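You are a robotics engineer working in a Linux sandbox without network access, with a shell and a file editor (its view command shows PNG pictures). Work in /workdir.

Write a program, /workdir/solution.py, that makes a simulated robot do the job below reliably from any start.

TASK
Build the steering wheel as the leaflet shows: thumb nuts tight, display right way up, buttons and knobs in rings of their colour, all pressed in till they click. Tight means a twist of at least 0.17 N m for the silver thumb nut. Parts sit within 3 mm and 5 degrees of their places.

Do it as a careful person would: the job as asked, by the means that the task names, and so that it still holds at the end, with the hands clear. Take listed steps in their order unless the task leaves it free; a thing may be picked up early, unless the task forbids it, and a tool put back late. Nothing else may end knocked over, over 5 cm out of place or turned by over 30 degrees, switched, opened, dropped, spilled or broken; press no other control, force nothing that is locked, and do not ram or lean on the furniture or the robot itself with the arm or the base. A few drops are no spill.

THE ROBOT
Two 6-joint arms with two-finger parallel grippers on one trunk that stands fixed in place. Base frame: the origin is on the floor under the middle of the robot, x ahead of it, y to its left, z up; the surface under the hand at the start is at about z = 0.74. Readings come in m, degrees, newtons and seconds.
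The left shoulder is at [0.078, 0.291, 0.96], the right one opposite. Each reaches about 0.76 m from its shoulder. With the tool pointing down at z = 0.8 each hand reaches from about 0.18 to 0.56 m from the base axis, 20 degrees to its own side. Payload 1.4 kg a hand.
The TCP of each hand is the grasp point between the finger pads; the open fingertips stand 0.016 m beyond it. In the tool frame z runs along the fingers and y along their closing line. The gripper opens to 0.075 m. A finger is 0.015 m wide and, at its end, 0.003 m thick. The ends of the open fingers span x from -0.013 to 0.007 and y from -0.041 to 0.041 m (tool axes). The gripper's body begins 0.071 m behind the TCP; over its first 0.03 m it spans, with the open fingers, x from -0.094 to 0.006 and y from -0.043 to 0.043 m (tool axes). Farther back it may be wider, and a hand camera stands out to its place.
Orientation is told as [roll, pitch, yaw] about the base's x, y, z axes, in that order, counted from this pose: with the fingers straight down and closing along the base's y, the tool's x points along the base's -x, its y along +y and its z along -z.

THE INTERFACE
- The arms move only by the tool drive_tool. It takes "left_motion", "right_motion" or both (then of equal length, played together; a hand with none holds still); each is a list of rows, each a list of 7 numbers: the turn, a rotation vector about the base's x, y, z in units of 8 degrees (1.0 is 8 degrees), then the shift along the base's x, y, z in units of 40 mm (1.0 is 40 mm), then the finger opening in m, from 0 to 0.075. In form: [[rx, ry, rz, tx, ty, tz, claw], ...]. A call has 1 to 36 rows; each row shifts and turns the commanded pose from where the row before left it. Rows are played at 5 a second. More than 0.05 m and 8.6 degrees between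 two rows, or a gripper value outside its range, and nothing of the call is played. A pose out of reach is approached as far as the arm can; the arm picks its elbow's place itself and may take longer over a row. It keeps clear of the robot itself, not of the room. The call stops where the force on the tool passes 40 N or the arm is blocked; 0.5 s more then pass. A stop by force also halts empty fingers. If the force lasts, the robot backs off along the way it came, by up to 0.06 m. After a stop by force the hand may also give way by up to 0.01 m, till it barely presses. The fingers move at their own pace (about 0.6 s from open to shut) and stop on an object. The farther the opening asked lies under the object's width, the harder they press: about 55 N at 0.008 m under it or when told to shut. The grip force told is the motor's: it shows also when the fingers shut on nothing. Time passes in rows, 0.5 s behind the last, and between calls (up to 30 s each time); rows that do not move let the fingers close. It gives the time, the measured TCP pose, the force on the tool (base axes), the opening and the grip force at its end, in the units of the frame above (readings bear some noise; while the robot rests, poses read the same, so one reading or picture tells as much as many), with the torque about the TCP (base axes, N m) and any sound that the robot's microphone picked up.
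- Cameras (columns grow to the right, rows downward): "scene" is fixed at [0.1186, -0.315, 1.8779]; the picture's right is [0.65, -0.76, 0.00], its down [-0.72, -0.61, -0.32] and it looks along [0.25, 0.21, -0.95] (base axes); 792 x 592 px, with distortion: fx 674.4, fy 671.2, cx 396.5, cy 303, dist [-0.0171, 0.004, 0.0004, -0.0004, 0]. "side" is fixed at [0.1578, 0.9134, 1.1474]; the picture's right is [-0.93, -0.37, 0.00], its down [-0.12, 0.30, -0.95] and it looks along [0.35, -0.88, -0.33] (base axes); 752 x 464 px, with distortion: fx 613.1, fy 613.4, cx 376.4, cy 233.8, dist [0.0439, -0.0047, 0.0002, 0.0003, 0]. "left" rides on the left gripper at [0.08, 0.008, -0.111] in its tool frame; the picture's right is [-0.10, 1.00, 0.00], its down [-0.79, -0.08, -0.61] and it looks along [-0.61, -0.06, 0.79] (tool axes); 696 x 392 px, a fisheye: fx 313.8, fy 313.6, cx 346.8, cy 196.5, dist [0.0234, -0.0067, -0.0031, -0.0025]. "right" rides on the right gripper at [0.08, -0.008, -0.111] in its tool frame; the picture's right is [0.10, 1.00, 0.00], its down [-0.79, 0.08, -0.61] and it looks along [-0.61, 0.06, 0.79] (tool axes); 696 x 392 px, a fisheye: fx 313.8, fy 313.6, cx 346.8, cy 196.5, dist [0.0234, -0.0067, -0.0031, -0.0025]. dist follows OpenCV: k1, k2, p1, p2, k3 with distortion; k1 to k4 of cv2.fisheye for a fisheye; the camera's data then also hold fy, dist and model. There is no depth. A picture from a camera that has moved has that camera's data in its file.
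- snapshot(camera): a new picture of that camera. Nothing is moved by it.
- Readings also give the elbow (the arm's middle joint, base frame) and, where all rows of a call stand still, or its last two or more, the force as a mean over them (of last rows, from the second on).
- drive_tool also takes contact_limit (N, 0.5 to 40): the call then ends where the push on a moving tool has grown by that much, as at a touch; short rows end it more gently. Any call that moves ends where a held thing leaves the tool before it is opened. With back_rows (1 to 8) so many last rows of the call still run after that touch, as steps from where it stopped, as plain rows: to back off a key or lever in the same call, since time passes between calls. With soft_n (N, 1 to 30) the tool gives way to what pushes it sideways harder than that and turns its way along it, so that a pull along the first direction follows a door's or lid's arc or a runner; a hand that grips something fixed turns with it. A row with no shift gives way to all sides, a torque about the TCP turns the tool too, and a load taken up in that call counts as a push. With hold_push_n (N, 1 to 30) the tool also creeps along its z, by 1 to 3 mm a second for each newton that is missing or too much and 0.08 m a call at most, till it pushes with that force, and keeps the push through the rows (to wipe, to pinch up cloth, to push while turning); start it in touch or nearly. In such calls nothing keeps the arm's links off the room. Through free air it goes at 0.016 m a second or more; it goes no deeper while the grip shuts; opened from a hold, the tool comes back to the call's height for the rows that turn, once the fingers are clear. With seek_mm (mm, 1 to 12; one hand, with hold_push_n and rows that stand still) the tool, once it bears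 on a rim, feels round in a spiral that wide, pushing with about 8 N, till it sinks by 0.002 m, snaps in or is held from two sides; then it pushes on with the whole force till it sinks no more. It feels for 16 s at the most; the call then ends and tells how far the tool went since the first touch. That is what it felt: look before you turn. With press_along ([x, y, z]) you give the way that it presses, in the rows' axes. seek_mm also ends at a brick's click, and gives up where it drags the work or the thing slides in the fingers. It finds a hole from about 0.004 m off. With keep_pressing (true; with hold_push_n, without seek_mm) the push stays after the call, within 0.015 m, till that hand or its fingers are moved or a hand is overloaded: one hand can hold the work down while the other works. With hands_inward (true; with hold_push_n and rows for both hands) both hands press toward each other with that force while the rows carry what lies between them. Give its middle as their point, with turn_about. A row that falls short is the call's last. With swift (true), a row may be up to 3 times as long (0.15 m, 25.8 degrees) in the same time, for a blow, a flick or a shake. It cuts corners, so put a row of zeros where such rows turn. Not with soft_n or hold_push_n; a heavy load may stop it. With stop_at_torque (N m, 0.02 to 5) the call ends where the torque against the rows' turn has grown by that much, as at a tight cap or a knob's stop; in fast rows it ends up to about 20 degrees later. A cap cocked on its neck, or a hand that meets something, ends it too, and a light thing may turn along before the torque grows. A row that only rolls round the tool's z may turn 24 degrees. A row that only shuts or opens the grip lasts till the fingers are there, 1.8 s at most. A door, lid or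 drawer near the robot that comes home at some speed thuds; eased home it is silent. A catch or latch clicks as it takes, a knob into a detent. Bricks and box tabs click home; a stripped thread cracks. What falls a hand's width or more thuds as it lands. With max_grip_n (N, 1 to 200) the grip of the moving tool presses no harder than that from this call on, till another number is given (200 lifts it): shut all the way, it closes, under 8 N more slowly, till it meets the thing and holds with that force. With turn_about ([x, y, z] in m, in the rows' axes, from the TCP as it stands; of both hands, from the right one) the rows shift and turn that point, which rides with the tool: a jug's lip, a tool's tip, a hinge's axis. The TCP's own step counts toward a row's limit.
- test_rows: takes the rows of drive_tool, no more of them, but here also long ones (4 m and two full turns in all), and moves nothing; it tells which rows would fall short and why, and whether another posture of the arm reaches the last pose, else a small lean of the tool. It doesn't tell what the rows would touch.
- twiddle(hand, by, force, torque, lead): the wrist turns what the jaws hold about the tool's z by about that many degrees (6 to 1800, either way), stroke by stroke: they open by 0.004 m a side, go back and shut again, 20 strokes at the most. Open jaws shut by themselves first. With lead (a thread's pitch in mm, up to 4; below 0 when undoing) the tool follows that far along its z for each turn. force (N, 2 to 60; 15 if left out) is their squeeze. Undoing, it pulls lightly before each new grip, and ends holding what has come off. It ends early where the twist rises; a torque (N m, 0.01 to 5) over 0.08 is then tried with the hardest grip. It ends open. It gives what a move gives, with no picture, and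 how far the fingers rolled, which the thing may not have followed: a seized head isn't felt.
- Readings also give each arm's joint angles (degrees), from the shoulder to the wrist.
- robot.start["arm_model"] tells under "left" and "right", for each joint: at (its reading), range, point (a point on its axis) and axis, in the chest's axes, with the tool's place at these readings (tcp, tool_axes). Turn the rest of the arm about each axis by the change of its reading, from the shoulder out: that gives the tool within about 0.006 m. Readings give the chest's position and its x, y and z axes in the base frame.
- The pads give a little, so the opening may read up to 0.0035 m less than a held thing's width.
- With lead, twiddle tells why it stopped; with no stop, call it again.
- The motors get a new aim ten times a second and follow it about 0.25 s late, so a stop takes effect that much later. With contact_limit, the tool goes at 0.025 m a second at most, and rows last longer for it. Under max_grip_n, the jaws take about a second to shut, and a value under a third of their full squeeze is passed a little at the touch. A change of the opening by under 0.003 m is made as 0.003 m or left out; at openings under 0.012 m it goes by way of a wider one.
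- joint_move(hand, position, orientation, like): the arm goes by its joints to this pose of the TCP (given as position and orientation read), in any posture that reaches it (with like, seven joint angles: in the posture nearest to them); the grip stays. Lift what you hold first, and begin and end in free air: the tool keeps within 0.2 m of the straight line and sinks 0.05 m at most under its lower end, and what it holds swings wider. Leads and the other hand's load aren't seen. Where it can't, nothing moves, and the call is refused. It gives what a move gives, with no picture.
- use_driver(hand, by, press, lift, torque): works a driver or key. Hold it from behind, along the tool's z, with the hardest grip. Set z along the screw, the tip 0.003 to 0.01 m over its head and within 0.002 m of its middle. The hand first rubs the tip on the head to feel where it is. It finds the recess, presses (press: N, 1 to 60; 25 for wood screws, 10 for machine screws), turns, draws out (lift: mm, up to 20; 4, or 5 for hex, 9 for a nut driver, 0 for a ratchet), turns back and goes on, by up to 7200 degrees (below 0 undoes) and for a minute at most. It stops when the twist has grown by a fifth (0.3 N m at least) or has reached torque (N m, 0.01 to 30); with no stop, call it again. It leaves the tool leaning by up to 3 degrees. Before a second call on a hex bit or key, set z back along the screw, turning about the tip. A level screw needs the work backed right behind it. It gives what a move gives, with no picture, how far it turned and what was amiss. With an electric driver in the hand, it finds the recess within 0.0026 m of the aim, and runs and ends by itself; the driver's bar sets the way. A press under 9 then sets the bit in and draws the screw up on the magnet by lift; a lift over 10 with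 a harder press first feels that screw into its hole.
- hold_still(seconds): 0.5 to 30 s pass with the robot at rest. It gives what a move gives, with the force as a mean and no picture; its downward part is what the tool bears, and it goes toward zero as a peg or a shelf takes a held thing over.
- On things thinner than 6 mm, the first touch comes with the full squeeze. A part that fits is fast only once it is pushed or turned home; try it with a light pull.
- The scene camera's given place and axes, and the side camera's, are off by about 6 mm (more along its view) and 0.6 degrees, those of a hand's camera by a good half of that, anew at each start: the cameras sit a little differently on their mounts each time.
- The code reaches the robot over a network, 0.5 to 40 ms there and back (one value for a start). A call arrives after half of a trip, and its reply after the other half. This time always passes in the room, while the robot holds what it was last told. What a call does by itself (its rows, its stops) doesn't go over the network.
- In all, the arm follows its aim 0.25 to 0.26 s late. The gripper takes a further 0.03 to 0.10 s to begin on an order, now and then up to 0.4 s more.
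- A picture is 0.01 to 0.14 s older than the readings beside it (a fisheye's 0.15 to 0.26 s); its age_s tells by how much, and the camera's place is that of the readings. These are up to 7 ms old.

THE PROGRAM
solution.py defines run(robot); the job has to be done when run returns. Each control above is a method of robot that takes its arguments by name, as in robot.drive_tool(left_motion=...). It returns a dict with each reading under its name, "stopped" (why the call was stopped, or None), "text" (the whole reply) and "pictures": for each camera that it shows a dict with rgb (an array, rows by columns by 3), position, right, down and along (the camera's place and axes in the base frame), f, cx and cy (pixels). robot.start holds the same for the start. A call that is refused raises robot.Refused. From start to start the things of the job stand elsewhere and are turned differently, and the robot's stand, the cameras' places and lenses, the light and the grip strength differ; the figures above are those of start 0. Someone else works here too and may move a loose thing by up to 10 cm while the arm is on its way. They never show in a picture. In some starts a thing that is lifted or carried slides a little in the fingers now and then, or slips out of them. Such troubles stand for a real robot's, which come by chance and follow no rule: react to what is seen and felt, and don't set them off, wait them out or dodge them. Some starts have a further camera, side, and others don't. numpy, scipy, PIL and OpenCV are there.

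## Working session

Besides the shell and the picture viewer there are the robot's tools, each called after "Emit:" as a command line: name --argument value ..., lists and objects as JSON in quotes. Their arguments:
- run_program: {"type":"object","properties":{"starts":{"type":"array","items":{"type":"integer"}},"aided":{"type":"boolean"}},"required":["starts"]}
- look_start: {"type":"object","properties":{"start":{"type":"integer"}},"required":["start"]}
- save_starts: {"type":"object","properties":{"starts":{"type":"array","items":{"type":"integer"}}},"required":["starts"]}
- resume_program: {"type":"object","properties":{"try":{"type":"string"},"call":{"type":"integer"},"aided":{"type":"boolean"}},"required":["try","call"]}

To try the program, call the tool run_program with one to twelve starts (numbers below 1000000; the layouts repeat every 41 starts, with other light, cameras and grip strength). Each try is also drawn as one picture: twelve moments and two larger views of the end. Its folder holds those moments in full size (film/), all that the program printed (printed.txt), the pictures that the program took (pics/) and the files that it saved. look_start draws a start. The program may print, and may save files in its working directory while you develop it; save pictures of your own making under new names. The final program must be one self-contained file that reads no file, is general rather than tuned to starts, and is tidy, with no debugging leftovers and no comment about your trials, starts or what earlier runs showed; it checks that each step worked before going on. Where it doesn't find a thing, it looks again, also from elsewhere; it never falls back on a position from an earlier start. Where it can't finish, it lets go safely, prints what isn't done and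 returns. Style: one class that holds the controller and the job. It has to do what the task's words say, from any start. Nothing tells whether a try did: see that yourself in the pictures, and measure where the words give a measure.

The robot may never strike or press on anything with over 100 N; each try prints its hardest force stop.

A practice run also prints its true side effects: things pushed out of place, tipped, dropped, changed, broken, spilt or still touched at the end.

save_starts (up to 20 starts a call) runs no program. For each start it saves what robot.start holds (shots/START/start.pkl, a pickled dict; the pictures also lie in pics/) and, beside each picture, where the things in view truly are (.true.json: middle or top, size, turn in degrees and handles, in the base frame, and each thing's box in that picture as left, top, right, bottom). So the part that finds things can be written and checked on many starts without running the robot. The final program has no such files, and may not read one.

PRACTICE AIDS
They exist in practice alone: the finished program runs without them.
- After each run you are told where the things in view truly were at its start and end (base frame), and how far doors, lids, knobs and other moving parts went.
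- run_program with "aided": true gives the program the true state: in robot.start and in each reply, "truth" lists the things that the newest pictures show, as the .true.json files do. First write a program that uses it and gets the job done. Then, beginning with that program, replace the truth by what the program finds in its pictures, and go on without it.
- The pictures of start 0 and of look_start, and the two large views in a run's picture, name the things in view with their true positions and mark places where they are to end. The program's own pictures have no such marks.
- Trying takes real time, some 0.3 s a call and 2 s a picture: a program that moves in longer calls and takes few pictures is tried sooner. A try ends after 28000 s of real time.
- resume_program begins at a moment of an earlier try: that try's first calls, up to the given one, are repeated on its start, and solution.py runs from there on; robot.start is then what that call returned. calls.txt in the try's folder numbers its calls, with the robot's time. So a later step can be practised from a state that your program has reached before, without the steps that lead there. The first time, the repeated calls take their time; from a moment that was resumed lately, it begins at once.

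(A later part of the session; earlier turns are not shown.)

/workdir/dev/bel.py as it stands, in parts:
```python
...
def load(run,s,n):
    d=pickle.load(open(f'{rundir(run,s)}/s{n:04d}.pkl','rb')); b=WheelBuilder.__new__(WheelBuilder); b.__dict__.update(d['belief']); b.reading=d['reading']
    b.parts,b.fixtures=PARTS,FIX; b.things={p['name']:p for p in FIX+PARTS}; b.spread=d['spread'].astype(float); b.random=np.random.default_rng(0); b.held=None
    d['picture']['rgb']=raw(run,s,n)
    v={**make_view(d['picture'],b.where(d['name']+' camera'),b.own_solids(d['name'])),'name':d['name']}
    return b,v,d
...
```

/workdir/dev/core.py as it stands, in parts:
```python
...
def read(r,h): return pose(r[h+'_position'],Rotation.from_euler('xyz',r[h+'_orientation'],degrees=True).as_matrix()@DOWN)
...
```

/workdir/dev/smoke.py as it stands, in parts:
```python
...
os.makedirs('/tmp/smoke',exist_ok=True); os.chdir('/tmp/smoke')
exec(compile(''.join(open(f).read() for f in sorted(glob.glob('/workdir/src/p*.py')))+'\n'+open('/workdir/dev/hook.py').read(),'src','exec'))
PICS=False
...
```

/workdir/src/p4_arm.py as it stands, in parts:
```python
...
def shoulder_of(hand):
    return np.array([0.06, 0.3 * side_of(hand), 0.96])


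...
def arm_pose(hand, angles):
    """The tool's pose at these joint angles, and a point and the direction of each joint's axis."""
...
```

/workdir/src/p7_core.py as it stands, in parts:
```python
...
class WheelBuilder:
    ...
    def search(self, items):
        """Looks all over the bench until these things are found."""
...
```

```bash
cd /workdir && dev/L 021 43 0 9999 | grep -n "press_home\|HEARD\|TROUBLE" | sed -n '4,40p' | cut -c1-170; n=$(grep "white button did not click" runs/021_start43/log.txt | head -1 | tr -d '[]' | awk '{print $1}'); dev/L 021 43 $((n-22)) $n 190
```

```text
315:[174] TROUBLE in plan_load the paddle bar is held askew
414:[230] TROUBLE in insert the paddle bar does not go in
417:[231] TROUBLE in plan_load the paddle bar is held askew
1129:[756] press_home 
1143:[768] TROUBLE in advance the white button did not click
1195:[798] press_home 
1202:[805] d r n6 t1926 {'hold_push_n': 18} F [-6.8 -3. 13.6] tz -0.01 w0.0 g38 HEARD snap 
1256:[836] press_home 
1269:[847] TROUBLE in advance the yellow button did not click
1334:[891] d r n2 t2105 {'hold_push_n': 8, 'seek_mm': 4} F [-0.4 0. 7.4] tz -0.07 w16.3 g55 HEARD snap row 2: it sank and bears again, or is held from two sides {'went si
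1412:[941] press_home 
1425:[952] TROUBLE in advance the red button did not click
1471:[983] TROUBLE in pick the fingers met something beside the green button
1475:[984] press_home 
1489:[996] TROUBLE in advance the white button did not click
1493:[997] press_home 
1506:[1008] TROUBLE in advance the yellow button did not click
1510:[1009] press_home 
1523:[1020] TROUBLE in advance the red button did not click
1601:[1069] press_home 
1614:[1080] TROUBLE in advance the green button did not click
1618:[1081] press_home 
1632:[1093] TROUBLE in advance the white button did not click
1636:[1094] press_home 
1649:[1105] TROUBLE in advance the yellow button did not click
1653:[1106] press_home 
1666:[1117] TROUBLE in advance the red button did not click
1670:[1118] press_home 
1684:[1130] TROUBLE in advance the green button did not click
1688:[1131] press_home 
1702:[1143] TROUBLE in advance the white button did not click
1706:[1144] press_home 
1714:[1152] d l n6 t2565 {'hold_push_n': 30} F [-17. 5.6 26.5] tz 0.01 w0.0 g0 HEARD snap 
1719:[1154] press_home 
1732:[1165] TROUBLE in advance the red button did not click
1736:[1166] press_home 
1750:[1178] TROUBLE in advance the green button did not click
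[746] d r n5 t1800 {'contact_limit': 15} F [0.6 1.1 0.9] tz 0.0 w16.0 g55 
[747] see r white button ok 0.76/0.78 n139 [0.5 0. -0.1 -0.1 -0. -0.] sd [0.8 0.2 0.3 0.5 0.7 1.5] | true [619 67 825] y179 t4 bel-true [7.7 -1.7 -0.5] y0 t1
[747] see r wheel plate ok 0.58/0.59 n567 [0.9 -1. 0.2 0.1 0. -0.3] sd [1.2 1.5 2.1 0.3 0.3 0.2] | true [598 4 800] y-90 t0 bel-true [2.3 -0.6 -0.2] y-90 t0
[747] look_at_work -> (([0.4, 1.1, 22.3]), 'tilt 0.8')
[748] d r n6 t1803 {'contact_limit': 15} F [-2.8 -3.1 0.6] tz -0.01 w16.0 g55 
[749] d r n10 t1804 {'contact_limit': 4} F [-1.6 -1.2 1.5] tz -0.01 w16.0 g55 row 5: TOUCH 
[750] see r white button ok 0.75/0.80 n141 [-0.5 -0. 0.5 0.1 0.8 -0.1] sd [0.8 0.2 0.3 0.5 0.7 1.5] | true [621 66 815] y179 t6 bel-true [6.1 -0.1 0.2] y-0 t0
[750] see r wheel plate NO 0.38/0.37 n539 [-1. 0.4 1.6 -0. -0.2 -0.] sd [2.8 4.1 4.8 0.6 0.6 0.5] | true [598 4 800] y-90 t0 bel-true [2.3 -0.6 -0.2] y-90 t0
[750] look_at_work -> (([1.8, 0.5, 13.3]), 'tilt 0.4')
[750] height_over_seat -> 13.3
[751] d r n2 t1824 {'hold_push_n': 8, 'seek_mm': 4} F [-0.6 -1.3 7.5] tz -0.01 w16.0 g55 {'went since the first tou': [-0.0023, -0.0026, -0.0021]}
[752] see r white button ok WIDE 0.33/0.64 n80 [0.1 0.7 -5.2 -6.6 1.8 1.2] sd [4.1 0.9 4. 2.9 9. 2.9] | true [624 66 804] y-179 t7 bel-true [4.6 -1.2 -10.2] y3 t6
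[752] see r wheel plate NO 0.00 n0 [0. 0. 0. 0. 0. 0.] sd [3.4 5. 5.8 0.7 0.7 0.7] | true [598 4 800] y-90 t0 bel-true [2.3 -0.6 -0.2] y-90 t0
[752] look_at_work -> (([3.4, -0.7, -8.2]), 'tilt 6.1')
[752] height_over_seat -> -8.2
[753] d r n6 t1826 {'hold_push_n': 2} F [3.6 2.8 6.6] tz 0.03 w16.0 g55 
[753] release 
[754] d r n1 t1827 F [4.1 3.8 5.4] tz 0.0 w26.6 g0 
[755] d r n6 t1829 F [0.7 2. -2.7] tz 0.07 w26.6 g0 
[756] see r wheel plate ok 0.64/0.65 n560 [2.1 -2.2 2.4 0.1 0.1 -0.1] sd [2.8 4. 4.7 0.6 0.5 0.5] | true [598 4 800] y-90 t0 bel-true [2.3 -0.6 -0.2] y-90 t0
[756] seen_at_seat -> (([0.1, -0.1, 1.1, -0. , -0.1, 0.]), '| true [623 66 804] y-169 t0 bel-true [2.3 -0.5 -2.] y-90 t0')
[756] press_home 
[757] d r n31 t1836 F [1.1 -1.1 0.9] tz -0.03 w27.0 g0 
[758] d l n26 t1842 F [-1.9 1.2 0.4] tz 0.01 w0.0 g38 
[759] see l wheel plate ok 0.94 n385 [0.4 -1. -0.8 -0.1 -0.1 -0.2] sd [3.5 4. 4.6 0.4 0.6 0.5] | true [598 4 800] y-90 t0 bel-true [2.3 -0.6 -0.2] y-90 t0
[760] d l n8 t1844 {'contact_limit': 15} F [-0.8 0.8 0.6] tz 0.04 w0.0 g39 
[761] see l wheel plate ok 0.94 n462 [-0.6 -1.2 0.7 -0.1 -0. -0.1] sd [1.9 1.8 2.6 0.2 0.4 0.3] | true [598 4 800] y-90 t0 bel-true [2.3 -0.6 -0.2] y-90 t0
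[762] d l n6 t1846 {'contact_limit': 15} F [-1.7 0.2 0.6] tz 0.03 w0.0 g39 
[763] d l n8 t1848 {'contact_limit': 4} F [-2. 1. 4.8] tz 0.03 w0.0 g39 row 8: TOUCH 
[764] d l n6 t1850 {'hold_push_n': 18} F [-4.5 2.5 13.8] tz 0.01 w0.0 g39 
[765] d l n6 t1852 {'hold_push_n': 30} F [-5.3 2.6 16.6] tz -0.02 w0.0 g39 
[766] d l n10 t1854 F [-3.8 2.7 9.2] tz 0.01 w0.4 g2 row 10: the force on the tool passed its limit at 45 N (the readings are from after the stop) 
[767] d l n6 t1856 F [3. 0.4 -1.4] tz 0.03 w0.0 g0 
[768] see l wheel plate ok 0.92 n531 [0.6 -0.7 3.4 -0.1 -0.3 0.] sd [2.9 2.9 4.3 0.4 0.6 0.4] | true [598 4 800] y-90 t0 bel-true [2.3 -0.6 -0.2] y-90 t0
[768] seen_at_seat -> (([-0.2, 0.1, -0.3, -0.7, -0.4, -0.1]), '| true [623 66 804] y-157 t0 bel-true [2.3 -0.6 -2.] y-90 t0')
[768] TROUBLE in advance the white button did not click
[768] recover 
```

```bash
cd /workdir && ls runs/021_start43 | grep -v "^[osc][0-9]"; sed -n '763,768p' runs/021_start43/calls.txt | cut -c1-400; dev/L 021 43 798 807 150 | grep " d \|seen_at"; dev/L 021 43 1144 1154 150 | grep " d \|seen_at"; dev/M 021 43 761 768 1148 802 cols=2 w=700 crop=150,60,550,300
```

```text
calls.txt
film
film.png
log.txt
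pics
printed.txt
solution.py
763 1848.0 s drive_tool
764 1849.8 s drive_tool
765 1851.5 s drive_tool
766 1853.8 s drive_tool
767 1855.5 s drive_tool
768 1855.6 s snapshot
[798] seen_at_seat -> (([-0.5, 0.5, -0.5, 0.3, 0.6, 0.1]), '| true [623 -58 804] y-116 t0 bel-true [2.4 -0.5 -1.7] y-90 t0')
[799] d r n3 t1918 F [-3.4 -1.2 -1.1] tz -0.02 w0.0 g38 
[801] d r n8 t1920 {'contact_limit': 15} F [1.6 0.1 -0.4] tz -0.01 w0.0 g38 
[803] d r n5 t1922 {'contact_limit': 15} F [-0.1 -0.3 0.8] tz -0.01 w0.0 g38 
[804] d r n9 t1924 {'contact_limit': 4} F [-2.8 -1.2 2.] tz 0.02 w0.0 g38 row 7: TOUCH 
[805] d r n6 t1926 {'hold_push_n': 18} F [-6.8 -3. 13.6] tz -0.01 w0.0 g38 HEARD snap 
[806] d r n6 t1927 F [-0.7 0.1 -1.3] tz -0.04 w0.0 g38 
[807] seen_at_seat -> (([0. , -0.1, -0.2, 0.1, 0.2, -0.]), '| true [623 -58 803] y-116 t0 bel-true [2.4 -0.6 -0.7] y-90 t0')
[1144] d l n6 t2555 F [2.2 -0.6 -0.2] tz 0.0 w0.0 g0 
[1145] d l n6 t2556 F [-4.1 2.1 -0.8] tz -0.05 w0.0 g0 
[1147] d l n8 t2559 {'contact_limit': 15} F [0.5 0.4 0.4] tz -0.02 w0.0 g0 
[1149] d l n6 t2560 {'contact_limit': 15} F [0.1 -0.5 -0.5] tz 0.0 w0.0 g0 
[1150] d l n8 t2562 {'contact_limit': 4} F [-3.3 1.1 0.5] tz 0.01 w0.0 g0 row 3: TOUCH 
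[1151] d l n6 t2563 {'hold_push_n': 18} F [-4.7 1.4 10.3] tz -0.02 w0.0 g0 
[1152] d l n6 t2565 {'hold_push_n': 30} F [-17. 5.6 26.5] tz 0.01 w0.0 g0 HEARD snap 
[1153] d l n6 t2567 F [-0.1 -1. -1.] tz 0.03 w0.0 g0 
[1154] seen_at_seat -> (([-0.2, -0.3, -0.5, -0.6, 1.3, 0.]), '| true [659 69 803] y76 t0 bel-true [2.5 -0.7 -1.2] y-90 t0')
```

View /workdir/v/a.png

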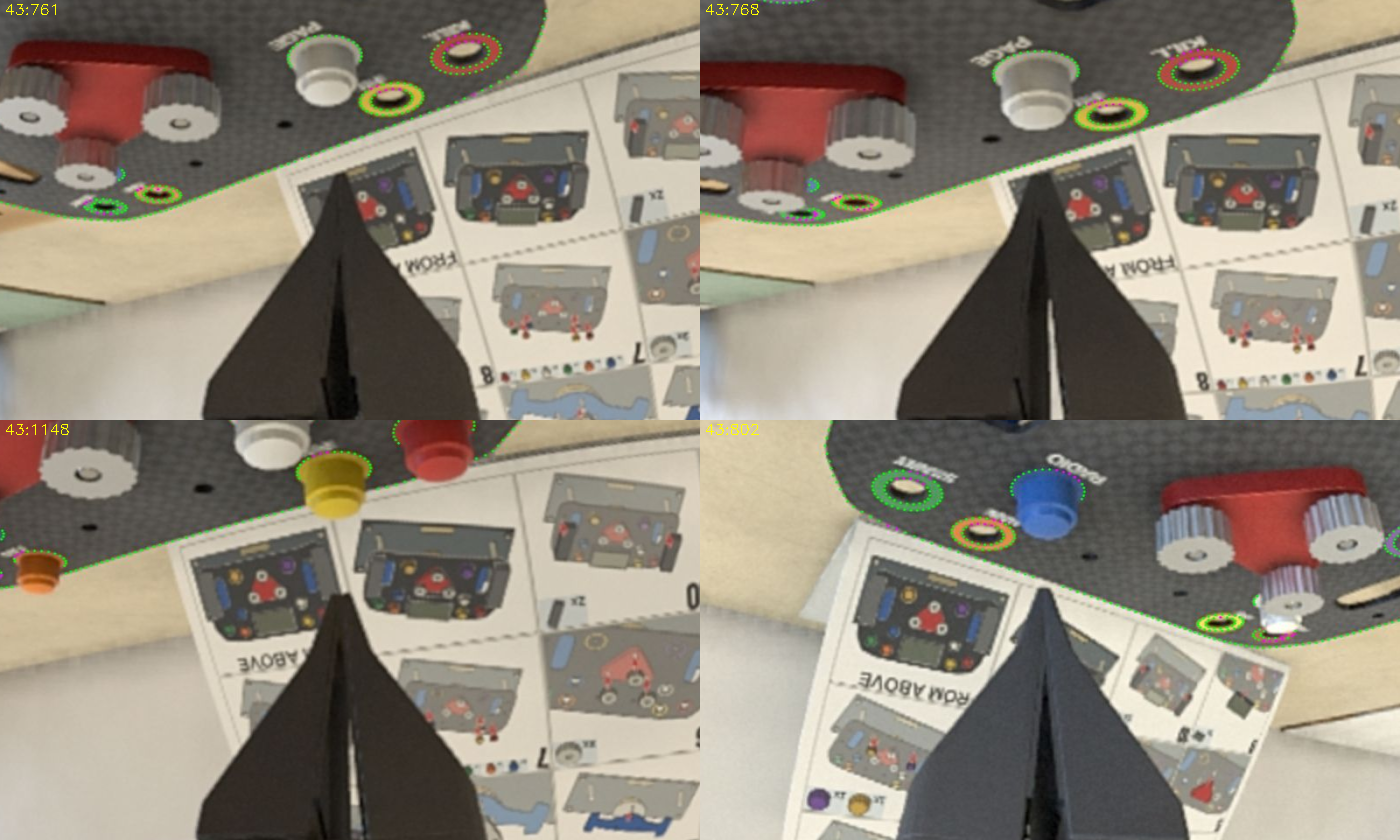

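```bash
cd /workdir && grep -h "hold_push_n': \(18\|20\|30\)" runs/021_*/log.txt | sed 's/  */ /g; s/\[ /[/g' | awk '{$1="";$2="";$4="";$5=""; print}' | cut -c1-110 | sed "s/{'hold_push_n'://; s/tz [^ ]* //; s/the force on the tool passed its limit/LIMIT/" | awk '{k=$2 ($0 ~ /HEARD/ ? "H":"-") ($0 ~ /w0\./ ? "tip":"held"); a[k]=a[k] " | " $4 " " $5 " " $6} END{for(k in a) print k, a[k]}' | cut -c1-1500
```

```text
30}Hheld  | [-6.9 -1.6 26.8] | [-1.4 -1.6 26.9] | [1. -0.8 25.6] | [-2.1 -5. 26.2] | [-5.1 -2.3 26.7]
18}Htip  | [-6.8 -3. 13.6] | [-1.4 1.1 13.5] | [-3.3 -2.2 13.9] | [-5.7 -1.7 12.9] | [-3.5 -1.4 13.6]
20}Hheld  | [1.8 1.5 16.3] | [-0.3 -1.1 15. | [-0.8 -0.6 15.9] | [-0.7 -0.7 14.1] | [1.1 0. 14.7] | [-2.7 -2.3 15.5] | [0.1 0. 16.1] | [-4.5 -0.7 18.3] | [-3.6 -1.7 15.1] | [-2.9 -3.2 14.9] | [-0.2 -0.2 12. | [0.1 0.2 16.5] | [-5.1 0.5 17.5]
30}-held  | [-5.6 1.9 26.9] | [-2.7 -0.6 26.6]
20}-held  | [-2.1 0.8 15.6] | [-2.3 -0.5 15.7] | [-0.2 -0.2 16.5] | [1.4 -0.5 15. | [0.3 -2.3 17.7] | [-2.6 -1. 15.1] | [-0. -0.1 13.9]
30}Htip  | [-6.1 -3.9 26. | [-8.9 5. 26.2] | [-4.3 -1.6 25.7] | [-7.2 4.4 26.4] | [-6. -5.4 26.2] | [-17. 5.6 26.5] | [-7. 3.6 26.5] | [-7.4 2.3 26.3] | [-0.3 -0.3 25.5] | [-2.8 -0.8 25.9] | [-2.1 -1.1 25.8] | [-6.9 -2.1 26.1] | [-7.6 -1.5 26.4] | [-11.3 -6.6 26.1] | [-4.3 1.7 25.9] | [-6.4 3.5 26.2] | [-12.2 -3.6 26.4] | [-5. -1.3 25.9]
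18}-tip  | [-1.1 -0.6 10.4] | [-3.4 1.9 14.6] | [-1. -0.1 14.2] | [-3.2 1.8 14. | [-2.3 -1.7 13.7] | [-4.5 2.5 13.8] | [-0.8 0.3 6.1] | [0.2 -0.1 4. | [-1.1 0.7 6.9] | [-0.4 0.5 5.2] | [-0.5 0.4 4.8] | [-0. -0.1 4.1] | [-1.1 0.2 6.7] | [0.2 0.1 5. | [-0.6 0.4 4.1] | [-0.3 -0.4 5.4] | [-4.4 2. 14. | [-4.7 1.4 10.3] | [-0.2 -0.2 4.8] | [-0.3 -0.4 4.2] | [-3. 1.4 14.1] | [-0.1 -0.2 6.6] | [-0.5 -0.3 5.9] | [-0.2 0. 5.7] | [0.1 -0.5 6.3] | [-3.3 0.7 14.6] | [1.2 0.1 14.1] | [-0.2 -0.4 13.4] | [0.5 0.2 13.4] | [0.3 -0.1 4.5] | [-2.6 -1. 13.3] | [-1.9 1.1 9.2] | [-3.3 -0.5 14.4] | [-0.2 -0.2 4.9] | [-4.5 -2.7 13.3] | [-0.3 0.1 4.4] | [-0.6 0.5 13.8] | [-1.9 1.3 14. | [-0.5 -0.1 5.3] | [-0.1 0.1 4.1] | [-3.5 -1.1 12.1] | [0.6 0.1 3.4] | [0.3 0.1 4.4] | [-1.1 -0.4 4.9] | [-4.2 -1.4 13.1] | [-0.5 -0.3 3.3] | [-1.2 -0.4 13.7]
30}-tip  | [-5.3 2.6 16.6] | [0.8 0.1 8.6] | [-0.6 1.2 11.7] | [-6.4 3. 17.9] | [0.8 0. 8.7] | [-1.5 1. 11.8] | [-0.7 -0.7 11.3] | [-6.7 2.9 18.7] | [-0.1 0.5 11.5] | [-1.7 1.3 11.7] | [-0.6 -0.7 10.2] | [-5.2 2.6 16.5] | [-0.4 0.7 11. | [-0.9 -1.2 11.7] | [-3.7 -2.4 24.9] | [-5.2 -2.8 24.2] | [-5.9 -3. 23.4] | [-4. -2.7 25. | [0.9 -0.2 9.9] | [-5.9 3.5 16.7] | [-9.6 -5. 24.1] | [-0.5 -0.7 10.2] | [-0.3 -0.6 10. | [-9.7 -5.2 23.2] | [-5.4 -1.6 16.8] | [-3. -1.6 18.6] | [-0.9 -0.7 11.1] | [-11.2 -5.7 23.7] | [-2.4 -1.3 19.1]
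```

```bash
cd /workdir && cat > dev/q1.py <<'E'
import sys,glob,pickle,re,os
exec(''.join(open(f).read() for f in sorted(glob.glob('/workdir/src/p*.py'))))
np.set_printoptions(precision=0,suppress=True,linewidth=200)
for d in sorted(glob.glob('runs/021_*')):
    L=open(d+'/log.txt').read().split('\n'); part=None
    for i,l in enumerate(L):
        if '====' in l: part=' '.join(l.split()[2:4])
        if 'press_home' in l:
            seg=L[i:i+14]; sn=[int(x[1:x.index(']')]) for x in seg if ' see ' in x][:2]
            P=[x for x in seg if 'hold_push' in x or 'limit at' in x]
            if len(sn)<2 or not P: continue
            s=pickle.load(open(f'{d}/s{sn[1]:04d}.pkl','rb')); h=s['name']; a=s['belief']['angles'][h]; T=arm_pose(h,a)[0]
            print(d[-2:],sn[1],part,h[0],'R%.0f'%(1e3*np.linalg.norm((T[:3,3]-shoulder_of(h))[:2])),'p%.0f'%math.degrees(math.atan2(-T[2,0],-T[2,2])),np.degrees(a),[re.search(r'F \[(.*?)\]',x).group(1).split()[2]+('H' if 'HEARD' in x else '') for x in P])
E
python dev/q1.py | awk '!seen[$1 $3 $5]++'
```

```text
41 427 white button r R559 p24 [ 35.  61. -48.  53.  -3.   3.] ['10.4', '26.H']
41 505 yellow button l R570 p29 [-29.  56. -38.  43.  -1.   2.] ['14.6', '26.2H']
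41 567 orange button r R537 p20 [ 22.  59. -46.  57.  -3.   4.] ['14.2', '25.7H']
41 606 red button l R540 p21 [-27.  58. -42.  53.  -2.   4.] ['14.', '26.4H']
41 847 left grip r R559 p25 [ 42.  58. -46.  52.   0.  -5.] ['13.7', '26.2H']
43 761 white button l R609 p36 [-22.  61. -46.  39.  -3.   8.] ['13.8', '16.6', '9.2']
43 802 blue button r R602 p34 [ 22.  62. -47.  41.   6.  -5.] ['13.6H']
43 840 yellow button l R626 p38 [-23.  67. -52.  37.   6.  -4.] ['6.1', '8.6']
43 945 red button l R613 p41 [-20.  57. -34.  27.   4.  -1.] ['4.', '11.7', '11.3']
43 1073 green button r R618 p41 [ 19.  58. -36.  27.  -1.   4.] ['4.1', '11.3', '12.7']
43 1224 purple knob l R546 p23 [-27.  56. -39.  50.  -0.   5.] ['14.1', '26.5H']
43 1309 display t2800 r R656 p48 [ 26.  64. -46.  25.   4.  -2.] ['6.6', '24.9', '12.6']
43 1405 left grip l R546 p23 [-20.  56. -40.  51.   3.  -2.] ['14.6', '26.3H']
44 619 blue button r R471 p9 [ 13.  52. -32.  62.  -0.  -4.] ['14.1', '25.5H']
44 715 orange button r R513 p16 [ 12.  54. -39.  58.  -1.  -5.] ['13.4', '25.9H']
44 847 white button r R516 p16 [ 27.  56. -41.  59.  -0.  -5.] ['13.4', '25.8H']
44 927 green button r R323 p16 [-26.  14.  33.  30.  -8.  44.] ['-0.4', '-2.4']
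50 507 yellow button l R633 p43 [-31.  60. -41.  28.   0.  -2.] ['4.5', '9.9', '13.5']
50 546 orange button r R564 p25 [ 15.  61. -49.  53.  -0.   2.] ['13.3', '26.1H']
50 585 red button l R609 p37 [-29.  60. -43.  36.  -1.  -0.] ['9.2', '16.7', '11.4']
50 624 green button r R552 p27 [ 11.  54. -35.  45.   2.  -1.] ['14.4', '26.4H']
50 740 yellow button r R606 p37 [ 27.  59. -41.  35.   2.  -1.] ['4.9', '24.1', '11.3']
50 752 red button r R612 p37 [ 30.  61. -46.  38.  -0.   2.] ['13.3', '26.1H']
67 1121 green button r R634 p44 [ 23.  60. -42.  28.   6.  -7.] ['4.4', '10.2']
68 585 blue button l R556 p22 [-34.  62. -52.  57.   3.  -1.] ['13.5H']
68 643 yellow button l R524 p14 [-20.  63. -52.  65.   2.  -3.] ['13.8', '25.9H']
68 680 orange button r R569 p25 [ 29.  63. -51.  53.   2.   0.] ['13.9H']
68 949 display t1875 l R549 p23 [-27.  58. -44.  53.  -0.   6.] ['14.', '26.2H']
81 1053 green button r R599 p38 [ 15.  55. -33.  30.   3.  -1.] ['12.9H']
81 1094 white button r R639 p46 [ 30.  59. -38.  23.   3.   0.] ['5.3', '10.']
81 1109 blue button r R593 p34 [ 19.  58. -42.  40.   0.   3.] ['13.6H']
81 1210 red button r R645 p49 [ 30.  56. -41.  25.   3.   0.] ['-0.9']
81 1215 yellow button r R676 p54 [ 28.  64. -46.  18.   4.  -1.] ['4.1', '23.2', '15.2']
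81 1255 orange button r R634 p43 [ 18.  61. -48.  34.   0.   2.] ['12.1', '16.8', '8.3']
81 1514 right grip r R540 p23 [ 15.  55. -40.  53.   2.  -1.] ['13.7', '25.9H']
```

```bash
cd /workdir && dev/L 021 41 0 9999 | grep -A400 "==== green button" | grep "====\|plan\|TROUBLE\|limit': 8\|spot\|see . green\|see . right grip" | head -60 | cut -c1-175
```

```text
[612] ==== green button t1352
[612] plan -> left cost 1.57 tool [247 -3 760 4 -8 0] rel pitch 98 w18.0 relay
[614] spot l green button 0.54 p0.71 e0.53 r0 [250 -1 749 -164 90] | true [252 -3 749] y5 t90 bel-true [-2.6 2.2 0.] y-164 t90
[616] see l green button ok 0.51/0.54 n122 [-0.3 0.1 0.1 -0.9 -1. 1.4] sd [0.7 0.7 0.7 6.4 4.1 2.2] | true [252 -3 749] y5 t90 bel-true [-2.7 2.2 0.1] y-39 t91
[616] plan -> left cost 1.65 tool [247 -2 760 29 -7 0] rel pitch 98 w18.0 relay
[618] see l green button ok 0.53/0.54 n124 [-0.8 1.5 -1.7 -2.3 2.5 -1.8] sd [3.4 3.2 2.6 5.1 3.3 1.4] | true [252 -3 749] y5 t90 bel-true [-2.8 2.1 -0.] y-110 t87
[620] see l green button ok 0.50/0.51 n139 [0.7 -1. 0.9 -2.3 -0.6 -1.7] sd [1.8 1.6 2.1 4.4 2.7 1.] | true [252 -3 749] y5 t90 bel-true [-2.8 2. -0.] y-100 t87
[622] d l n6 t1377 {'contact_limit': 8} F [1.9 -0.2 3.7] tz -0.01 w30.9 g0 row 5: TOUCH 
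[622] TROUBLE in pick the fingers met something beside the green button
[623] ==== green button t1379
[623] plan -> left cost 1.67 tool [249 -1 760 -154 23 0] rel pitch 110 w18.0 relay
[625] spot l green button 0.58 p0.63 e0.84 r0 [250 -3 749 -165 90] | true [252 -3 749] y5 t90 bel-true [-2.1 0. -0.] y-165 t90
[627] see l green button ok 0.75/0.76 n119 [-0.4 -0.1 -0.2 1.1 -1.4 1.7] sd [0.6 0.6 0.7 5.8 2.2 1.1] | true [252 -3 749] y5 t90 bel-true [-2.3 0. -0.] y39 t92
[627] plan -> left cost 1.97 tool [247 -3 760 6 -6 0] rel pitch 98 w18.0 relay
[629] see l green button ok 0.87 n121 [0.6 1.9 -1.1 1.6 1.4 -0.6] sd [3.2 3.2 2.5 5.1 1.6 1.] | true [252 -3 749] y5 t90 bel-true [-2.3 0. -0.] y87 t90
[631] see l green button ok 0.90 n136 [0.4 -0.5 0.5 1.1 0.4 0.2] sd [1.5 1.4 2. 3.9 1.1 0.6] | true [252 -3 749] y5 t90 bel-true [-2.3 0. -0.] y95 t90
[633] d l n6 t1403 {'contact_limit': 8} F [0.3 0.4 -0.1] tz -0.04 w31.2 g0 row 5: TOUCH 
[636] see l green button ok 0.97 n97 [0.4 -0.1 -1. -0.5 2. -0.6] sd [1.5 1. 1.5 1.5 3. 1.5] | true [253 -2 780] y107 t90 bel-true [-2.4 0.1 -0.6] y-164 t88
[636] plan_load -> sqTrue w16.9 place [238 -90 749 80 90] tool [239 -84 764 -99 -7 0]
[638] see l green button ok 0.97 n96 [-0.1 -0.3 -0.6 -0.2 0.3 0.2] sd [0.3 0.6 1.2 0.9 1.5 0.6] | true [241 -88 784] y57 t92 bel-true [-3.4 -2.9 -1.2] y-152 t91
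[642] ==== green button t1419
[642] plan -> right cost 0.35 tool [241 -75 760 80 -24 0] rel pitch 66 w18.0 seat
[645] spot r green button 0.81 p0.83 e0.96 r0 [243 -89 749 -52 90] | true [246 -88 749] y-9 t90 bel-true [-3.4 -0.7 -0.] y-52 t90
[647] see r green button ok 0.94 n119 [0.5 0.6 -0.1 1.5 4.8 0.3] sd [0.5 0.6 0.6 2.1 5.2 0.8] | true [246 -88 749] y-9 t90 bel-true [-3.2 -0.3 -0.1] y164 t89
[647] plan -> right cost 1.35 tool [245 -74 760 81 -23 0] rel pitch 66 w18.0 seat
[649] see r green button ok 0.97 n130 [-1.8 -0.2 -0.3 0.3 -0.5 0.1] sd [2.6 3.1 2. 1.4 4.5 0.8] | true [246 -88 749] y-9 t90 bel-true [-3.2 -0.4 -0.1] y156 t89
[651] see r green button ok 0.95 n144 [-0.4 1.5 -1.4 0.1 -1.4 0.2] sd [1.1 1.4 1.6 1.1 4.2 0.5] | true [246 -88 749] y-9 t90 bel-true [-3.3 -0.4 -0.1] y148 t89
[653] d r n6 t1450 {'contact_limit': 8} F [0. 1.7 0.4] tz 0.08 w30.7 g0 row 5: TOUCH 
[653] TROUBLE in pick the fingers met something beside the green button
[654] ==== green button t1452
[654] plan -> right cost 1.49 tool [243 -86 760 81 13 0] rel pitch 102 w18.0 relay
[656] spot r green button 0.84 p0.85 e0.98 r0 [242 -89 749 -107 90] | true [246 -88 749] y-9 t90 bel-true [-3.5 -0.5 -0.] y-107 t90
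[658] see r green button ok 0.94 n118 [0.5 0.4 -0.1 0.9 3.6 0.1] sd [0.5 0.6 0.6 1.9 4.9 0.9] | true [246 -88 749] y-9 t90 bel-true [-3.3 -0.3 -0.1] y167 t90
[658] plan -> right cost 1.50 tool [243 -86 760 80 12 0] rel pitch 102 w18.0 relay
[660] see r green button ok 0.94 n141 [-0.2 1.3 0.6 0.2 0.4 0.6] sd [3. 3.2 2.1 1.4 4.4 0.8] | true [246 -88 749] y-9 t90 bel-true [-3.3 -0.3 -0.1] y168 t90
[662] see r green button ok 0.97 n160 [-0.8 0.7 0.4 -0.1 0.3 0.2] sd [1.6 1.8 1.4 1.1 3.6 0.5] | true [246 -88 749] y-9 t90 bel-true [-3.4 -0.3 -0.] y171 t90
[664] d r n6 t1475 {'contact_limit': 8} F [0.1 -0.4 0.5] tz -0.03 w31.5 g0 
[667] see r green button ok 1.01 n113 [0. 0.6 0.4 -1.5 0.3 -0.1] sd [1. 1.5 1.5 3. 1.6 1.5] | true [246 -86 781] y-8 t90 bel-true [-2.9 -0.1 1.3] y-90 t91
[667] plan_load -> sqTrue w16.6 place [346 -288 749 0 90] tool [348 -288 759 0 14 0]
[669] see r green button ok 0.86 n114 [0. -0. 0.1 0. 0.1 -0.1] sd [1. 0.3 0.9 1.4 1.2 0.7] | true [352 -283 781] y-90 t88 bel-true [-7.3 -3.8 -1.5] y94 t90
[673] ==== green button t1492
[673] plan -> right cost 0.33 tool [361 -288 760 0 -24 0] rel pitch 66 w18.0 seat
[675] spot r green button 0.83 p0.88 e0.88 r0 [348 -285 749 177 90] | true [354 -284 749] y-89 t90 bel-true [-5.4 -1.4 -0.] y177 t90
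[677] see r green button ok 0.82/0.82 n121 [0.6 0.3 -0.3 1.7 0. -0.5] sd [0.8 0.8 0.8 6.6 2.3 1.4] | true [354 -284 749] y-89 t90 bel-true [-5.2 -1.2 -0.1] y92 t90
[677] plan -> right cost 0.34 tool [363 -285 760 1 -24 0] rel pitch 66 w18.0 seat
[679] see r green button ok 0.97 n126 [-4.3 -1.3 -4.1 0.7 1.2 0.1] sd [3.2 2.4 2.1 5. 1.3 0.8] | true [354 -284 749] y-89 t90 bel-true [-5.5 -1.3 -0.2] y99 t90
[681] see r green button ok 0.95 n142 [0.7 1. -2.2 0.6 0.2 0.1] sd [1.5 0.8 1.7 4.5 1. 0.6] | true [354 -284 749] y-89 t90 bel-true [-5.4 -1.3 -0.2] y102 t91
[683] d r n6 t1509 {'contact_limit': 8} F [0.2 -0.5 6.4] tz 0.02 w31.5 g1 
[686] see r green button ok 0.97 n112 [-0.5 0.6 -1. -0.1 0.6 0.2] sd [1.5 1. 1.5 1.5 3. 1.5] | true [354 -284 775] y-89 t90 bel-true [-4.7 -0.9 -0.8] y-172 t91
[686] plan_load -> sqTrue w16.6 seat
[688] see r green button ok 0.72/0.72 n113 [-0.1 0. -0. -0.3 0.3 0.1] sd [1. 0.5 0.3 0.8 1.3 1.5] | true [538 -146 848] y-130 t0 bel-true [3.7 -0.7 0.8] y15 t2
[690] see r green button ok 0.76/0.83 n113 [-0. -0. -0.1 -0.3 0.2 0.1] sd [1. 0.4 0.3 0.7 1.1 1.5] | true [544 -145 833] y-130 t1 bel-true [1.9 -1.2 -0.3] y15 t1
[692] see r green button ok 0.71/0.76 n111 [0.4 0.2 -0. -0.1 0.1 0.1] sd [0.9 0.4 0.3 0.6 1. 1.5] | true [543 -144 822] y-131 t1 bel-true [3.1 -2.8 0.4] y15 t1
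[695] see r green button NO -0.00/0.08 n19 [-0. -0. 0. 0. -0. -0.] sd [0.9 0.3 0.3 0.6 1. 1.5] | true [546 -145 815] y-131 t3 bel-true [2.4 -0.8 1.] y14 t1
[697] see r green button ok 0.97 n27 [-0. -0. 0.1 -0. 0.3 0.1] sd [0.8 0.3 0.4 0.6 1. 1.5] | true [547 -145 809] y-130 t15 bel-true [2.1 -1.5 -1.2] y15 t7
[700] see r green button ok 0.77/0.84 n114 [-0.3 -0.2 -0.3 0.1 -1.2 0.1] sd [0.8 0.3 0.4 0.6 1. 1.5] | true [547 -144 838] y-130 t14 bel-true [2.2 -2.3 1.9] y15 t8
[702] see r green button ok 0.78/0.80 n111 [-0. -0. -0.1 0.1 -1.1 0.] sd [0.8 0.3 0.3 0.6 0.9 1.5] | true [542 -145 831] y-130 t5 bel-true [2.3 -1.4 0.6] y15 t1
[704] see r green button ok 0.67/0.74 n113 [0. -0. -0. 0.2 -0.4 0.1] sd [0.7 0.3 0.3 0.6 0.9 1.5] | true [543 -144 828] y-131 t5 bel-true [2.4 -2. -1.] y15 t1
[704] TROUBLE in insert the seat of the green button does not show
[705] plan_load -> sqTrue w16.6 place [400 -306 749 0 73] tool [409 -307 767 -1 -9 0]
```

```bash
cd /workdir && grep -n "passed its limit\|blocked\|stopped on" runs/021_start44/log.txt | sed 's/  */ /g; s/\[ /[/g' | cut -c1-200; n=$(grep "stopped on its way" runs/021_start44/log.txt | head -1 | tr -d '[]' | awk '{print $1}'); dev/L 021 44 $((n-10)) $((n+8)) 170
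```

```text
968:[661] d l n2 t1402 {'hold_push_n': 8, 'seek_mm': 4} F [-1.5 1.1 4.7] tz 0.0 w16.5 g51 HEARD snap row 2: the force on the tool passed its limit at 40 N (the readings are from after the stop) {'went
1088:[739] d r n9 t1544 {'contact_limit': 15} F [-0.3 0. 0.1] tz 0.01 w16.9 g51 row 9: the arm was blocked 
1122:[754] d r n29 t1593 F [-0.9 -0.5 -0.8] tz 0.02 w16.9 g51 row 29: the arm was blocked 
1123:[754] TROUBLE in travel the arm was stopped on its way
1128:[756] d r n10 t1600 F [-0.4 -0.9 -0.3] tz 0.0 w16.9 g52 row 10: the arm was blocked 
1129:[756] TROUBLE in travel the arm was stopped on its way
1134:[758] d r n9 t1607 F [-1.1 -1. -0.8] tz 0.02 w16.9 g51 row 9: the arm was blocked 
1135:[758] TROUBLE in travel the arm was stopped on its way
1162:[777] d r n14 t1624 F [0.3 0.9 0.2] tz 0.03 w75.0 g0 row 11: the force on the tool passed its limit at 121 N (the readings are from after the stop) (hand on the robot's body) 
1163:[777] TROUBLE in travel the arm was stopped on its way
1165:[778] d r n6 t1626 F [-0.8 -0.5 -0.3] tz 0.0 w75.0 g0 row 6: the arm was blocked 
1377:[915] d r n6 t1891 F [-31.6 -3.9 -10.8] tz 0.02 w0.0 g0 HEARD snap row 6: the force on the tool passed its limit at 40 N (the readings are from after the stop) 
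1380:[916] d r n21 t1892 F [-2.9 0.4 -2.3] tz 0.0 w0.0 g0 row 3: the force on the tool passed its limit at 40 N (the readings are from after the stop) 
1381:[916] TROUBLE in travel the arm was stopped on its way
1383:[917] d r n6 t1893 F [2.8 0.5 0.2] tz 0.01 w0.0 g0 row 5: the force on the tool passed its limit at 40 N (the readings are from after the stop) 
1386:[918] d r n6 t1895 F [-0.6 -0.9 -1.6] tz 0.01 w0.0 g0 row 4: the force on the tool passed its limit at 40 N (the readings are from after the stop) 
1387:[918] TROUBLE in travel the arm was stopped on its way
1389:[919] d r n6 t1896 F [-0.3 -0.2 -1.2] tz 0.01 w0.0 g0 row 4: the force on the tool passed its limit at 40 N (the readings are from after the stop) 
1392:[920] d r n21 t1897 F [3. 1.4 -0.3] tz 0.03 w0.0 g0 row 4: the force on the tool passed its limit at 40 N (the readings are from after the stop) 
1393:[920] TROUBLE in travel the arm was stopped on its way
1395:[921] d r n6 t1898 F [-5.5 -0.5 -1.6] tz 0.0 w0.0 g0 row 5: the force on the tool passed its limit at 40 N (the readings are from after the stop) 
1398:[922] d r n6 t1900 F [0.3 0.3 -0.4] tz -0.02 w0.0 g0 row 4: the force on the tool passed its limit at 40 N (the readings are from after the stop) 
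1399:[922] TROUBLE in travel the arm was stopped on its way
1401:[923] d r n6 t1901 F [-4.1 0.5 -2.4] tz 0.0 w0.0 g0 row 5: the force on the tool passed its limit at 40 N (the readings are from after the stop) 
1761:[1125] d r n6 t2305 F [-3. -0.3 -1.4] tz -0.02 w56.8 g0 row 5: the force on the tool passed its limit at 40 N (the readings are from after the stop) 
1779:[1139] d r n33 t2328 F [-3.3 0.4 -0.3] tz 0.04 w43.5 g51 row 7: the force on the tool passed its limit at 40 N (the readings are from after the stop) 
1780:[1139] TROUBLE in travel the arm was stopped on its way
[744] d r n2 t1572 {'hold_push_n': 8, 'seek_mm': 4} F [-1.4 -2.1 4.3] tz 0.02 w16.9 g51 {'right hand out of reach,': 'row 2 (row 2: joint 3 at its end (1 is at the should
[745] see r red button ok 0.81/0.89 n64 [-0. -0. -0.2 0.1 -0.3 1.] sd [0.3 0.5 4.2 1.3 1.3 2.8] | true [530 -56 815] y-76 t12 bel-true [15.2 4. 11.6] y104 t7
[745] see r wheel plate NO 0.06/0.08 n241 [-2.4 1.9 2.5 0.1 0.6 -0.3] sd [3.2 3.7 3.9 0.5 0.9 0.6] | true [498 -145 800] y-89 t0 bel-true [-16.7 -4.7 0.2] y-90 t0
[745] look_at_work -> (([12.9, -0.4, 24.6]), 'tilt 6.9')
[745] height_over_seat -> 24.6
[746] d r n6 t1574 {'hold_push_n': 2} F [-1.7 -1. 3.] tz -0.01 w16.9 g51 
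[747] d r n6 t1576 F [-2.7 0.5 -0.7] tz 0.03 w16.9 g51 
[748] see r red button ok 0.95 n64 [-0. 0.1 -0.2 0.1 -0.2 0.7] sd [0.4 0.5 4.2 1.3 1.3 2.8] | true [522 -60 818] y-77 t13 bel-true [26.8 6.8 13.1] y104 t6
[748] see r wheel plate NO 0.01/0.10 n257 [-0.5 1.3 6.7 0.3 -0. -0.1] sd [2.5 2.6 3.1 0.4 0.7 0.4] | true [498 -145 800] y-89 t0 bel-true [-16.7 -4.7 0.2] y-90 t0
[748] look_at_work -> (([16.5, -1.5, 29.1]), 'tilt 6.3')
[749] d r n9 t1579 {'contact_limit': 15} F [-0.2 -1. -0.2] tz 0.03 w16.9 g51 
[750] see r red button ok 0.96 n64 [-0. -0. -0.2 0.1 -0.2 0.6] sd [0.3 0.4 3.6 1.4 1.3 2.4] | true [519 -60 817] y-75 t19 bel-true [18.7 8. 11.] y106 t0
[750] see r wheel plate NO 0.14/0.16 n217 [-0. 5. 0.8 0.3 -0.3 0.4] sd [2.8 2.8 3.3 0.4 0.7 0.5] | true [498 -145 800] y-89 t0 bel-true [-16.7 -4.7 0.2] y-90 t0
[750] look_at_work -> (([5.4, -0.4, 26.]), 'tilt 0.5')
[751] d r n4 t1580 {'contact_limit': 15} F [-0.1 -0.7 -0.6] tz 0.04 w16.9 g51 {'right hand out of reach,': 'row 1 (row 1: joint 3, 4 at its end (1 is at the shoulder); sh
[752] see r red button ok 0.97 n63 [0. -0. -0.1 0.1 -0.1 0.6] sd [0.3 0.4 3.3 1.4 1.3 2.1] | true [519 -59 817] y-75 t19 bel-true [18.7 7. 10.5] y106 t0
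[752] see r wheel plate NO 0.15/0.15 n217 [-0.4 5.2 0.8 0.4 -0.1 0.2] sd [3. 2.8 3.6 0.4 0.8 0.5] | true [498 -145 800] y-89 t0 bel-true [-16.7 -4.7 0.2] y-90 t0
[752] look_at_work -> (([5.4, -0.3, 25.5]), 'tilt 0.5')
[752] distrust 
[752] TROUBLE in insert the seat of the red button does not show
[752] recover 
[753] d r n6 t1583 F [-0.3 -0.3 1.2] tz 0.04 w16.9 g51 
[753] plan_load -> sqTrue w17.1 place [364 72 749 -100 73] tool [363 62 762 77 44 2]
[753] lay_down 
[754] d r n29 t1593 F [-0.9 -0.5 -0.8] tz 0.02 w16.9 g51 row 29: the arm was blocked 
[754] TROUBLE in travel the arm was stopped on its way
[754] recover 
[755] d r n6 t1594 F [0.1 0.7 0.6] tz 0.01 w16.9 g50 
[755] plan_load -> sqTrue w17.1 place [364 72 749 -100 73] tool [363 62 762 77 44 2]
[755] lay_down 
[756] d r n10 t1600 F [-0.4 -0.9 -0.3] tz 0.0 w16.9 g52 row 10: the arm was blocked 
[756] TROUBLE in travel the arm was stopped on its way
[756] recover 
[757] d r n6 t1602 F [-0.7 -0.1 -1.7] tz -0.01 w16.9 g51 
[757] plan_load -> sqTrue w17.1 place [364 72 749 -100 73] tool [363 62 762 77 44 2]
[757] lay_down 
[758] d r n9 t1607 F [-1.1 -1. -0.8] tz 0.02 w16.9 g51 row 9: the arm was blocked 
[758] TROUBLE in travel the arm was stopped on its way
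[758] ==== green button t1607
[758] plan -> right cost 1.60 tool [196 -212 760 54 -29 0] rel pitch 102 w18.0 relay
[759] d r n12 t1611 F [-1.5 -0.2 -0.9] tz -0.03 w75.0 g0 HEARD thud {'right hand out of reach,': 'row 1 (row 1: joint 3, 4 at its end (1 is at the shoulder); short by 0.0
[760] see r right fingers ok 0.61/0.61 n321 [0. 0. 0. 0. -0. -0.] sd [0.1 0.1 0.2 0.1 0. 0.1] 
[760] see r wheel plate NO 0.00 n0 [0. 0. 0. 0. 0. 0.] sd [7.2 8. 6.4 1.1 1.2 1.1] | true [498 -145 800] y-89 t0 bel-true [-16.6 -4.7 0.2] y-90 t0
[761] d r n13 t1612 F [-0.7 -0.5 -0.6] tz 0.01 w75.0 g0 {'right hand out of reach,': 'row 1 (row 1: joint 3, 4 at its end (1 is at the shoulder); short by 0.015 m and 1.0
[762] see r right fingers ok 0.61/0.61 n321 [0. 0. 0. 0. 0. -0.] sd [0.1 0.1 0.2 0.1 0. 0.1] 
[762] see r wheel plate NO 0.00 n0 [0. 0. 0. 0. 0. 0.] sd [7.2 8. 6.4 1.1 1.2 1.1] | true [498 -145 800] y-89 t0 bel-true [-16.6 -4.6 0.2] y-90 t0
```

```bash
cd /workdir && dev/L 021 44 729 743 150 | grep -v "look_at_work"; dev/L 021 44 763 779 150 | grep " d \|TROU"; dev/L 021 44 908 917 130| grep " d \|TROU\|plan\|===="; python - <<'E'
import pickle,glob,numpy as np
np.set_printoptions(precision=0,suppress=True,linewidth=200)
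for f in sorted(glob.glob('/workdir/runs/021_start44/s07[3-7]*.pkl'))[::3]+sorted(glob.glob('/workdir/runs/021_start44/s091*.pkl')):
    s=pickle.load(open(f,'rb')); r=s['reading']; print(f[-8:-4],np.array(r['right_position'])*1e3,np.array(r['right_orientation']),np.array(r['right_joint angles']),np.degrees(s['belief']['angles']['right']))
E
```

```text
[729] see r red button ok 0.90 n85 [-0.4 0.4 -0.4 0.3 -0.6 -0.4] sd [2. 1.6 1.3 2.2 2.4 1.2] | true [329 -213 749] y-47 t73 bel-true [-18.1 -3.3 -0.4]
[730] d r n5 t1527 {'contact_limit': 15} F [0.2 -0.7 0.3] tz 0.06 w30.7 g0 
[731] d r n6 t1529 {'contact_limit': 8} F [-0.2 -0.4 0.5] tz 0.02 w30.7 g0 
[732] d r n1 t1530 F [-0. -0.7 0.7] tz -0.04 w17.1 g51 
[733] d r n6 t1532 F [0.6 0.3 -0.8] tz 0.05 w17.1 g52 
[734] see r red button ok 0.85/0.88 n76 [-0.4 0.8 -1.6 5.7 4.8 0.1] sd [1.3 1.3 1.5 2.5 2.3 1.5] | true [330 -211 780] y-50 t75 bel-true [-17.2 -2.9 -
[734] plan_load -> sqTrue w17.1 seat
[735] d r n16 t1536 F [-4.4 -1.3 2.2] tz 0.02 w17.1 g51 
[736] see r red button ok 0.87 n77 [-0. 0.4 0.1 2.9 -0. 0.1] sd [0.4 0.4 1.5 1.7 1.2 1.4] | true [526 -53 815] y-73 t11 bel-true [24.4 4. 44.4] y105 t
[736] see r wheel plate NO 0.03/0.05 n226 [-4. 2.2 1.8 0.1 0.8 0.1] sd [2.8 3.1 3.1 0.4 0.7 0.5] | true [498 -145 800] y-89 t0 bel-true [-17.4 -5.1 0.
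[737] d r n8 t1540 {'contact_limit': 15} F [-1.6 0. -2.1] tz -0.02 w17.1 g51 
[738] see r red button ok WIDE 0.78/0.95 n77 [0.2 -1.6 0.8 -5.8 -1.2 -0.] sd [1.1 3.9 4.2 8.9 3.3 2.9] | true [574 -45 870] y-78 t10 bel-true [-16.3 -
[738] see r wheel plate ok 0.75/0.71 n220 [-4. -0.3 -12.1 -0.3 2.2 -0.5] sd [2.7 3. 3.3 0.4 0.8 0.5] | true [498 -145 800] y-89 t0 bel-true [-16.7 -4.
[739] d r n9 t1544 {'contact_limit': 15} F [-0.3 0. 0.1] tz 0.01 w16.9 g51 row 9: the arm was blocked 
[740] see r red button ok WIDE 0.85/0.94 n90 [-0.4 2.3 0.1 12.3 2.1 1.2] sd [1.2 4. 5.3 9. 3.6 3.5] | true [585 -42 904] y-77 t19 bel-true [-40.7 -6. 
[740] see r wheel plate NO 0.03/0.04 n237 [-2.6 0.1 1.6 -0. 0.7 0.1] sd [1.3 1.4 1.7 0.3 0.4 0.3] | true [498 -145 800] y-89 t0 bel-true [-16.7 -4.7 0
[741] d r n36 t1552 {'contact_limit': 15} F [-2.4 0. -1.5] tz 0.01 w16.9 g51 row 33: TOUCH 
[742] d r n14 t1553 {'contact_limit': 4} F [2.4 0.4 0.7] tz 0.03 w16.9 g51 row 6: TOUCH 
[743] see r red button ok WIDE 0.80/0.92 n73 [0.1 0.9 -3.4 -5. -2.8 1.1] sd [1.2 3.9 5.8 8.9 3.4 3.9] | true [530 -52 822] y-75 t13 bel-true [13.5 6.6
[743] see r wheel plate NO 0.09/0.11 n224 [-1.1 5.3 3.2 0.5 0.2 -0.2] sd [3.2 3.5 3.8 0.5 0.9 0.6] | true [498 -145 800] y-89 t0 bel-true [-16.7 -4.7 
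[743] height_over_seat -> 28.4
[763] d r n11 t1613 F [0. -0.8 -0.4] tz 0.04 w75.0 g0 {'right hand out of reach,': 'row 1 (row 1: joint 3, 4 at its end (1 is at the shoulder); short 
[765] d r n13 t1614 F [1.1 0.3 0.4] tz 0.03 w75.0 g0 {'right hand out of reach,': 'row 1 (row 1: joint 3, 4 at its end (1 is at the shoulder); short b
[767] d r n19 t1616 F [-1.2 -0.3 -0.8] tz 0.05 w75.0 g0 {'right hand out of reach,': 'row 2 (row 2: joint 3, 4 at its end (1 is at the shoulder); shor
[769] d r n21 t1617 F [2.3 1.4 0.9] tz 0.01 w75.0 g0 {'right hand out of reach,': 'row 2 (row 2: joint 3, 4 at its end (1 is at the shoulder); short b
[771] d r n15 t1618 F [0.6 1.9 0.5] tz 0.04 w75.0 g0 {'right hand out of reach,': 'row 1 (row 1: joint 3, 4 at its end (1 is at the shoulder); short b
[773] d r n16 t1619 F [-1.3 -0.1 -2.2] tz 0.05 w75.0 g0 {'right hand out of reach,': 'row 1 (row 1: joint 3, 4 at its end (1 is at the shoulder); shor
[775] d r n17 t1621 F [-1.4 -0.6 -1.1] tz 0.04 w75.0 g0 {'right hand out of reach,': 'row 2 (row 2: joint 4 at its end (1 is at the shoulder); short b
[777] d r n14 t1624 F [0.3 0.9 0.2] tz 0.03 w75.0 g0 row 11: the force on the tool passed its limit at 121 N (the readings are from after the stop) (h
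[777] TROUBLE in travel the arm was stopped on its way
[778] d r n6 t1626 F [-0.8 -0.5 -0.3] tz 0.0 w75.0 g0 row 6: the arm was blocked 
[779] d r n13 t1631 F [0.8 -0.3 1.3] tz -0.02 w75.0 g0 
[909] d r n6 t1881 {'hold_push_n': 2} F [-6.1 -0.6 3.9] tz -0.02 w16.4 g51 
[910] d r n1 t1882 F [-3.1 -0.6 3.3] tz 0.01 w27.4 g0 
[911] d r n6 t1884 F [0.2 -0.1 -1.] tz -0.02 w27.4 g0 
[913] d r n14 t1888 F [-1.6 0.1 -0.6] tz -0.01 w0.0 g35 
[914] TROUBLE in approach the wheel plate does not show under the fingers
[915] d r n6 t1891 F [-31.6 -3.9 -10.8] tz 0.02 w0.0 g0 HEARD snap row 6: the force on the tool passed its limit at 40 N (the read
[915] ==== red button t1891
[916] d r n21 t1892 F [-2.9 0.4 -2.3] tz 0.0 w0.0 g0 row 3: the force on the tool passed its limit at 40 N (the readings are from 
[916] TROUBLE in travel the arm was stopped on its way
[917] d r n6 t1893 F [2.8 0.5 0.2] tz 0.01 w0.0 g0 row 5: the force on the tool passed its limit at 40 N (the readings are from af
[917] ==== green button t1893
0734 [ 325. -195.  800.] [  7. -31. -50.] [ 30.  10.   0. 140.  17. 119.  76.] [ 30.  10.  50.  17. -29.  75.]
0740 [553. -47. 826.] [  6.  42. -71.] [12. 92.  0.  2. 84. 48. 86.] [ 12.  80. -64.  72.  42.  86.]
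0748 [560. -50. 835.] [  5.  34. -74.] [13. 88.  0.  4. 84. 56. 90.] [ 13.  79. -67.  75.  34.  90.]
0760 [398. 104. 929.] [ 12. -27.  76.] [ 45.  73.   0.   1.  88.  66. -30.] [ 45.  61. -64.  76.  24. -30.]
0766 [402. 101. 929.] [ 12. -27.  75.] [ 44.  73.   0.   1.  88.  66. -30.] [ 44.  60. -63.  76.  24. -30.]
0772 [411.  95. 931.] [ 12. -26.  69.] [ 43.  72.   0.   2.  88.  68. -25.] [ 43.  61. -64.  76.  22. -25.]
0912 [ 531. -238.  875.] [  4. -74.  -4.] [ 11.  24.   0. 139. -57. 100.   4.] [ 11.  24.  49. -57. -10.   4.]
0914 [ 554. -238.  880.] [ -2. -11.   2.] [ 8. 58.  0. 40. 71. 92.  5.] [  8.  58. -50.  71.  -3.   5.]
```

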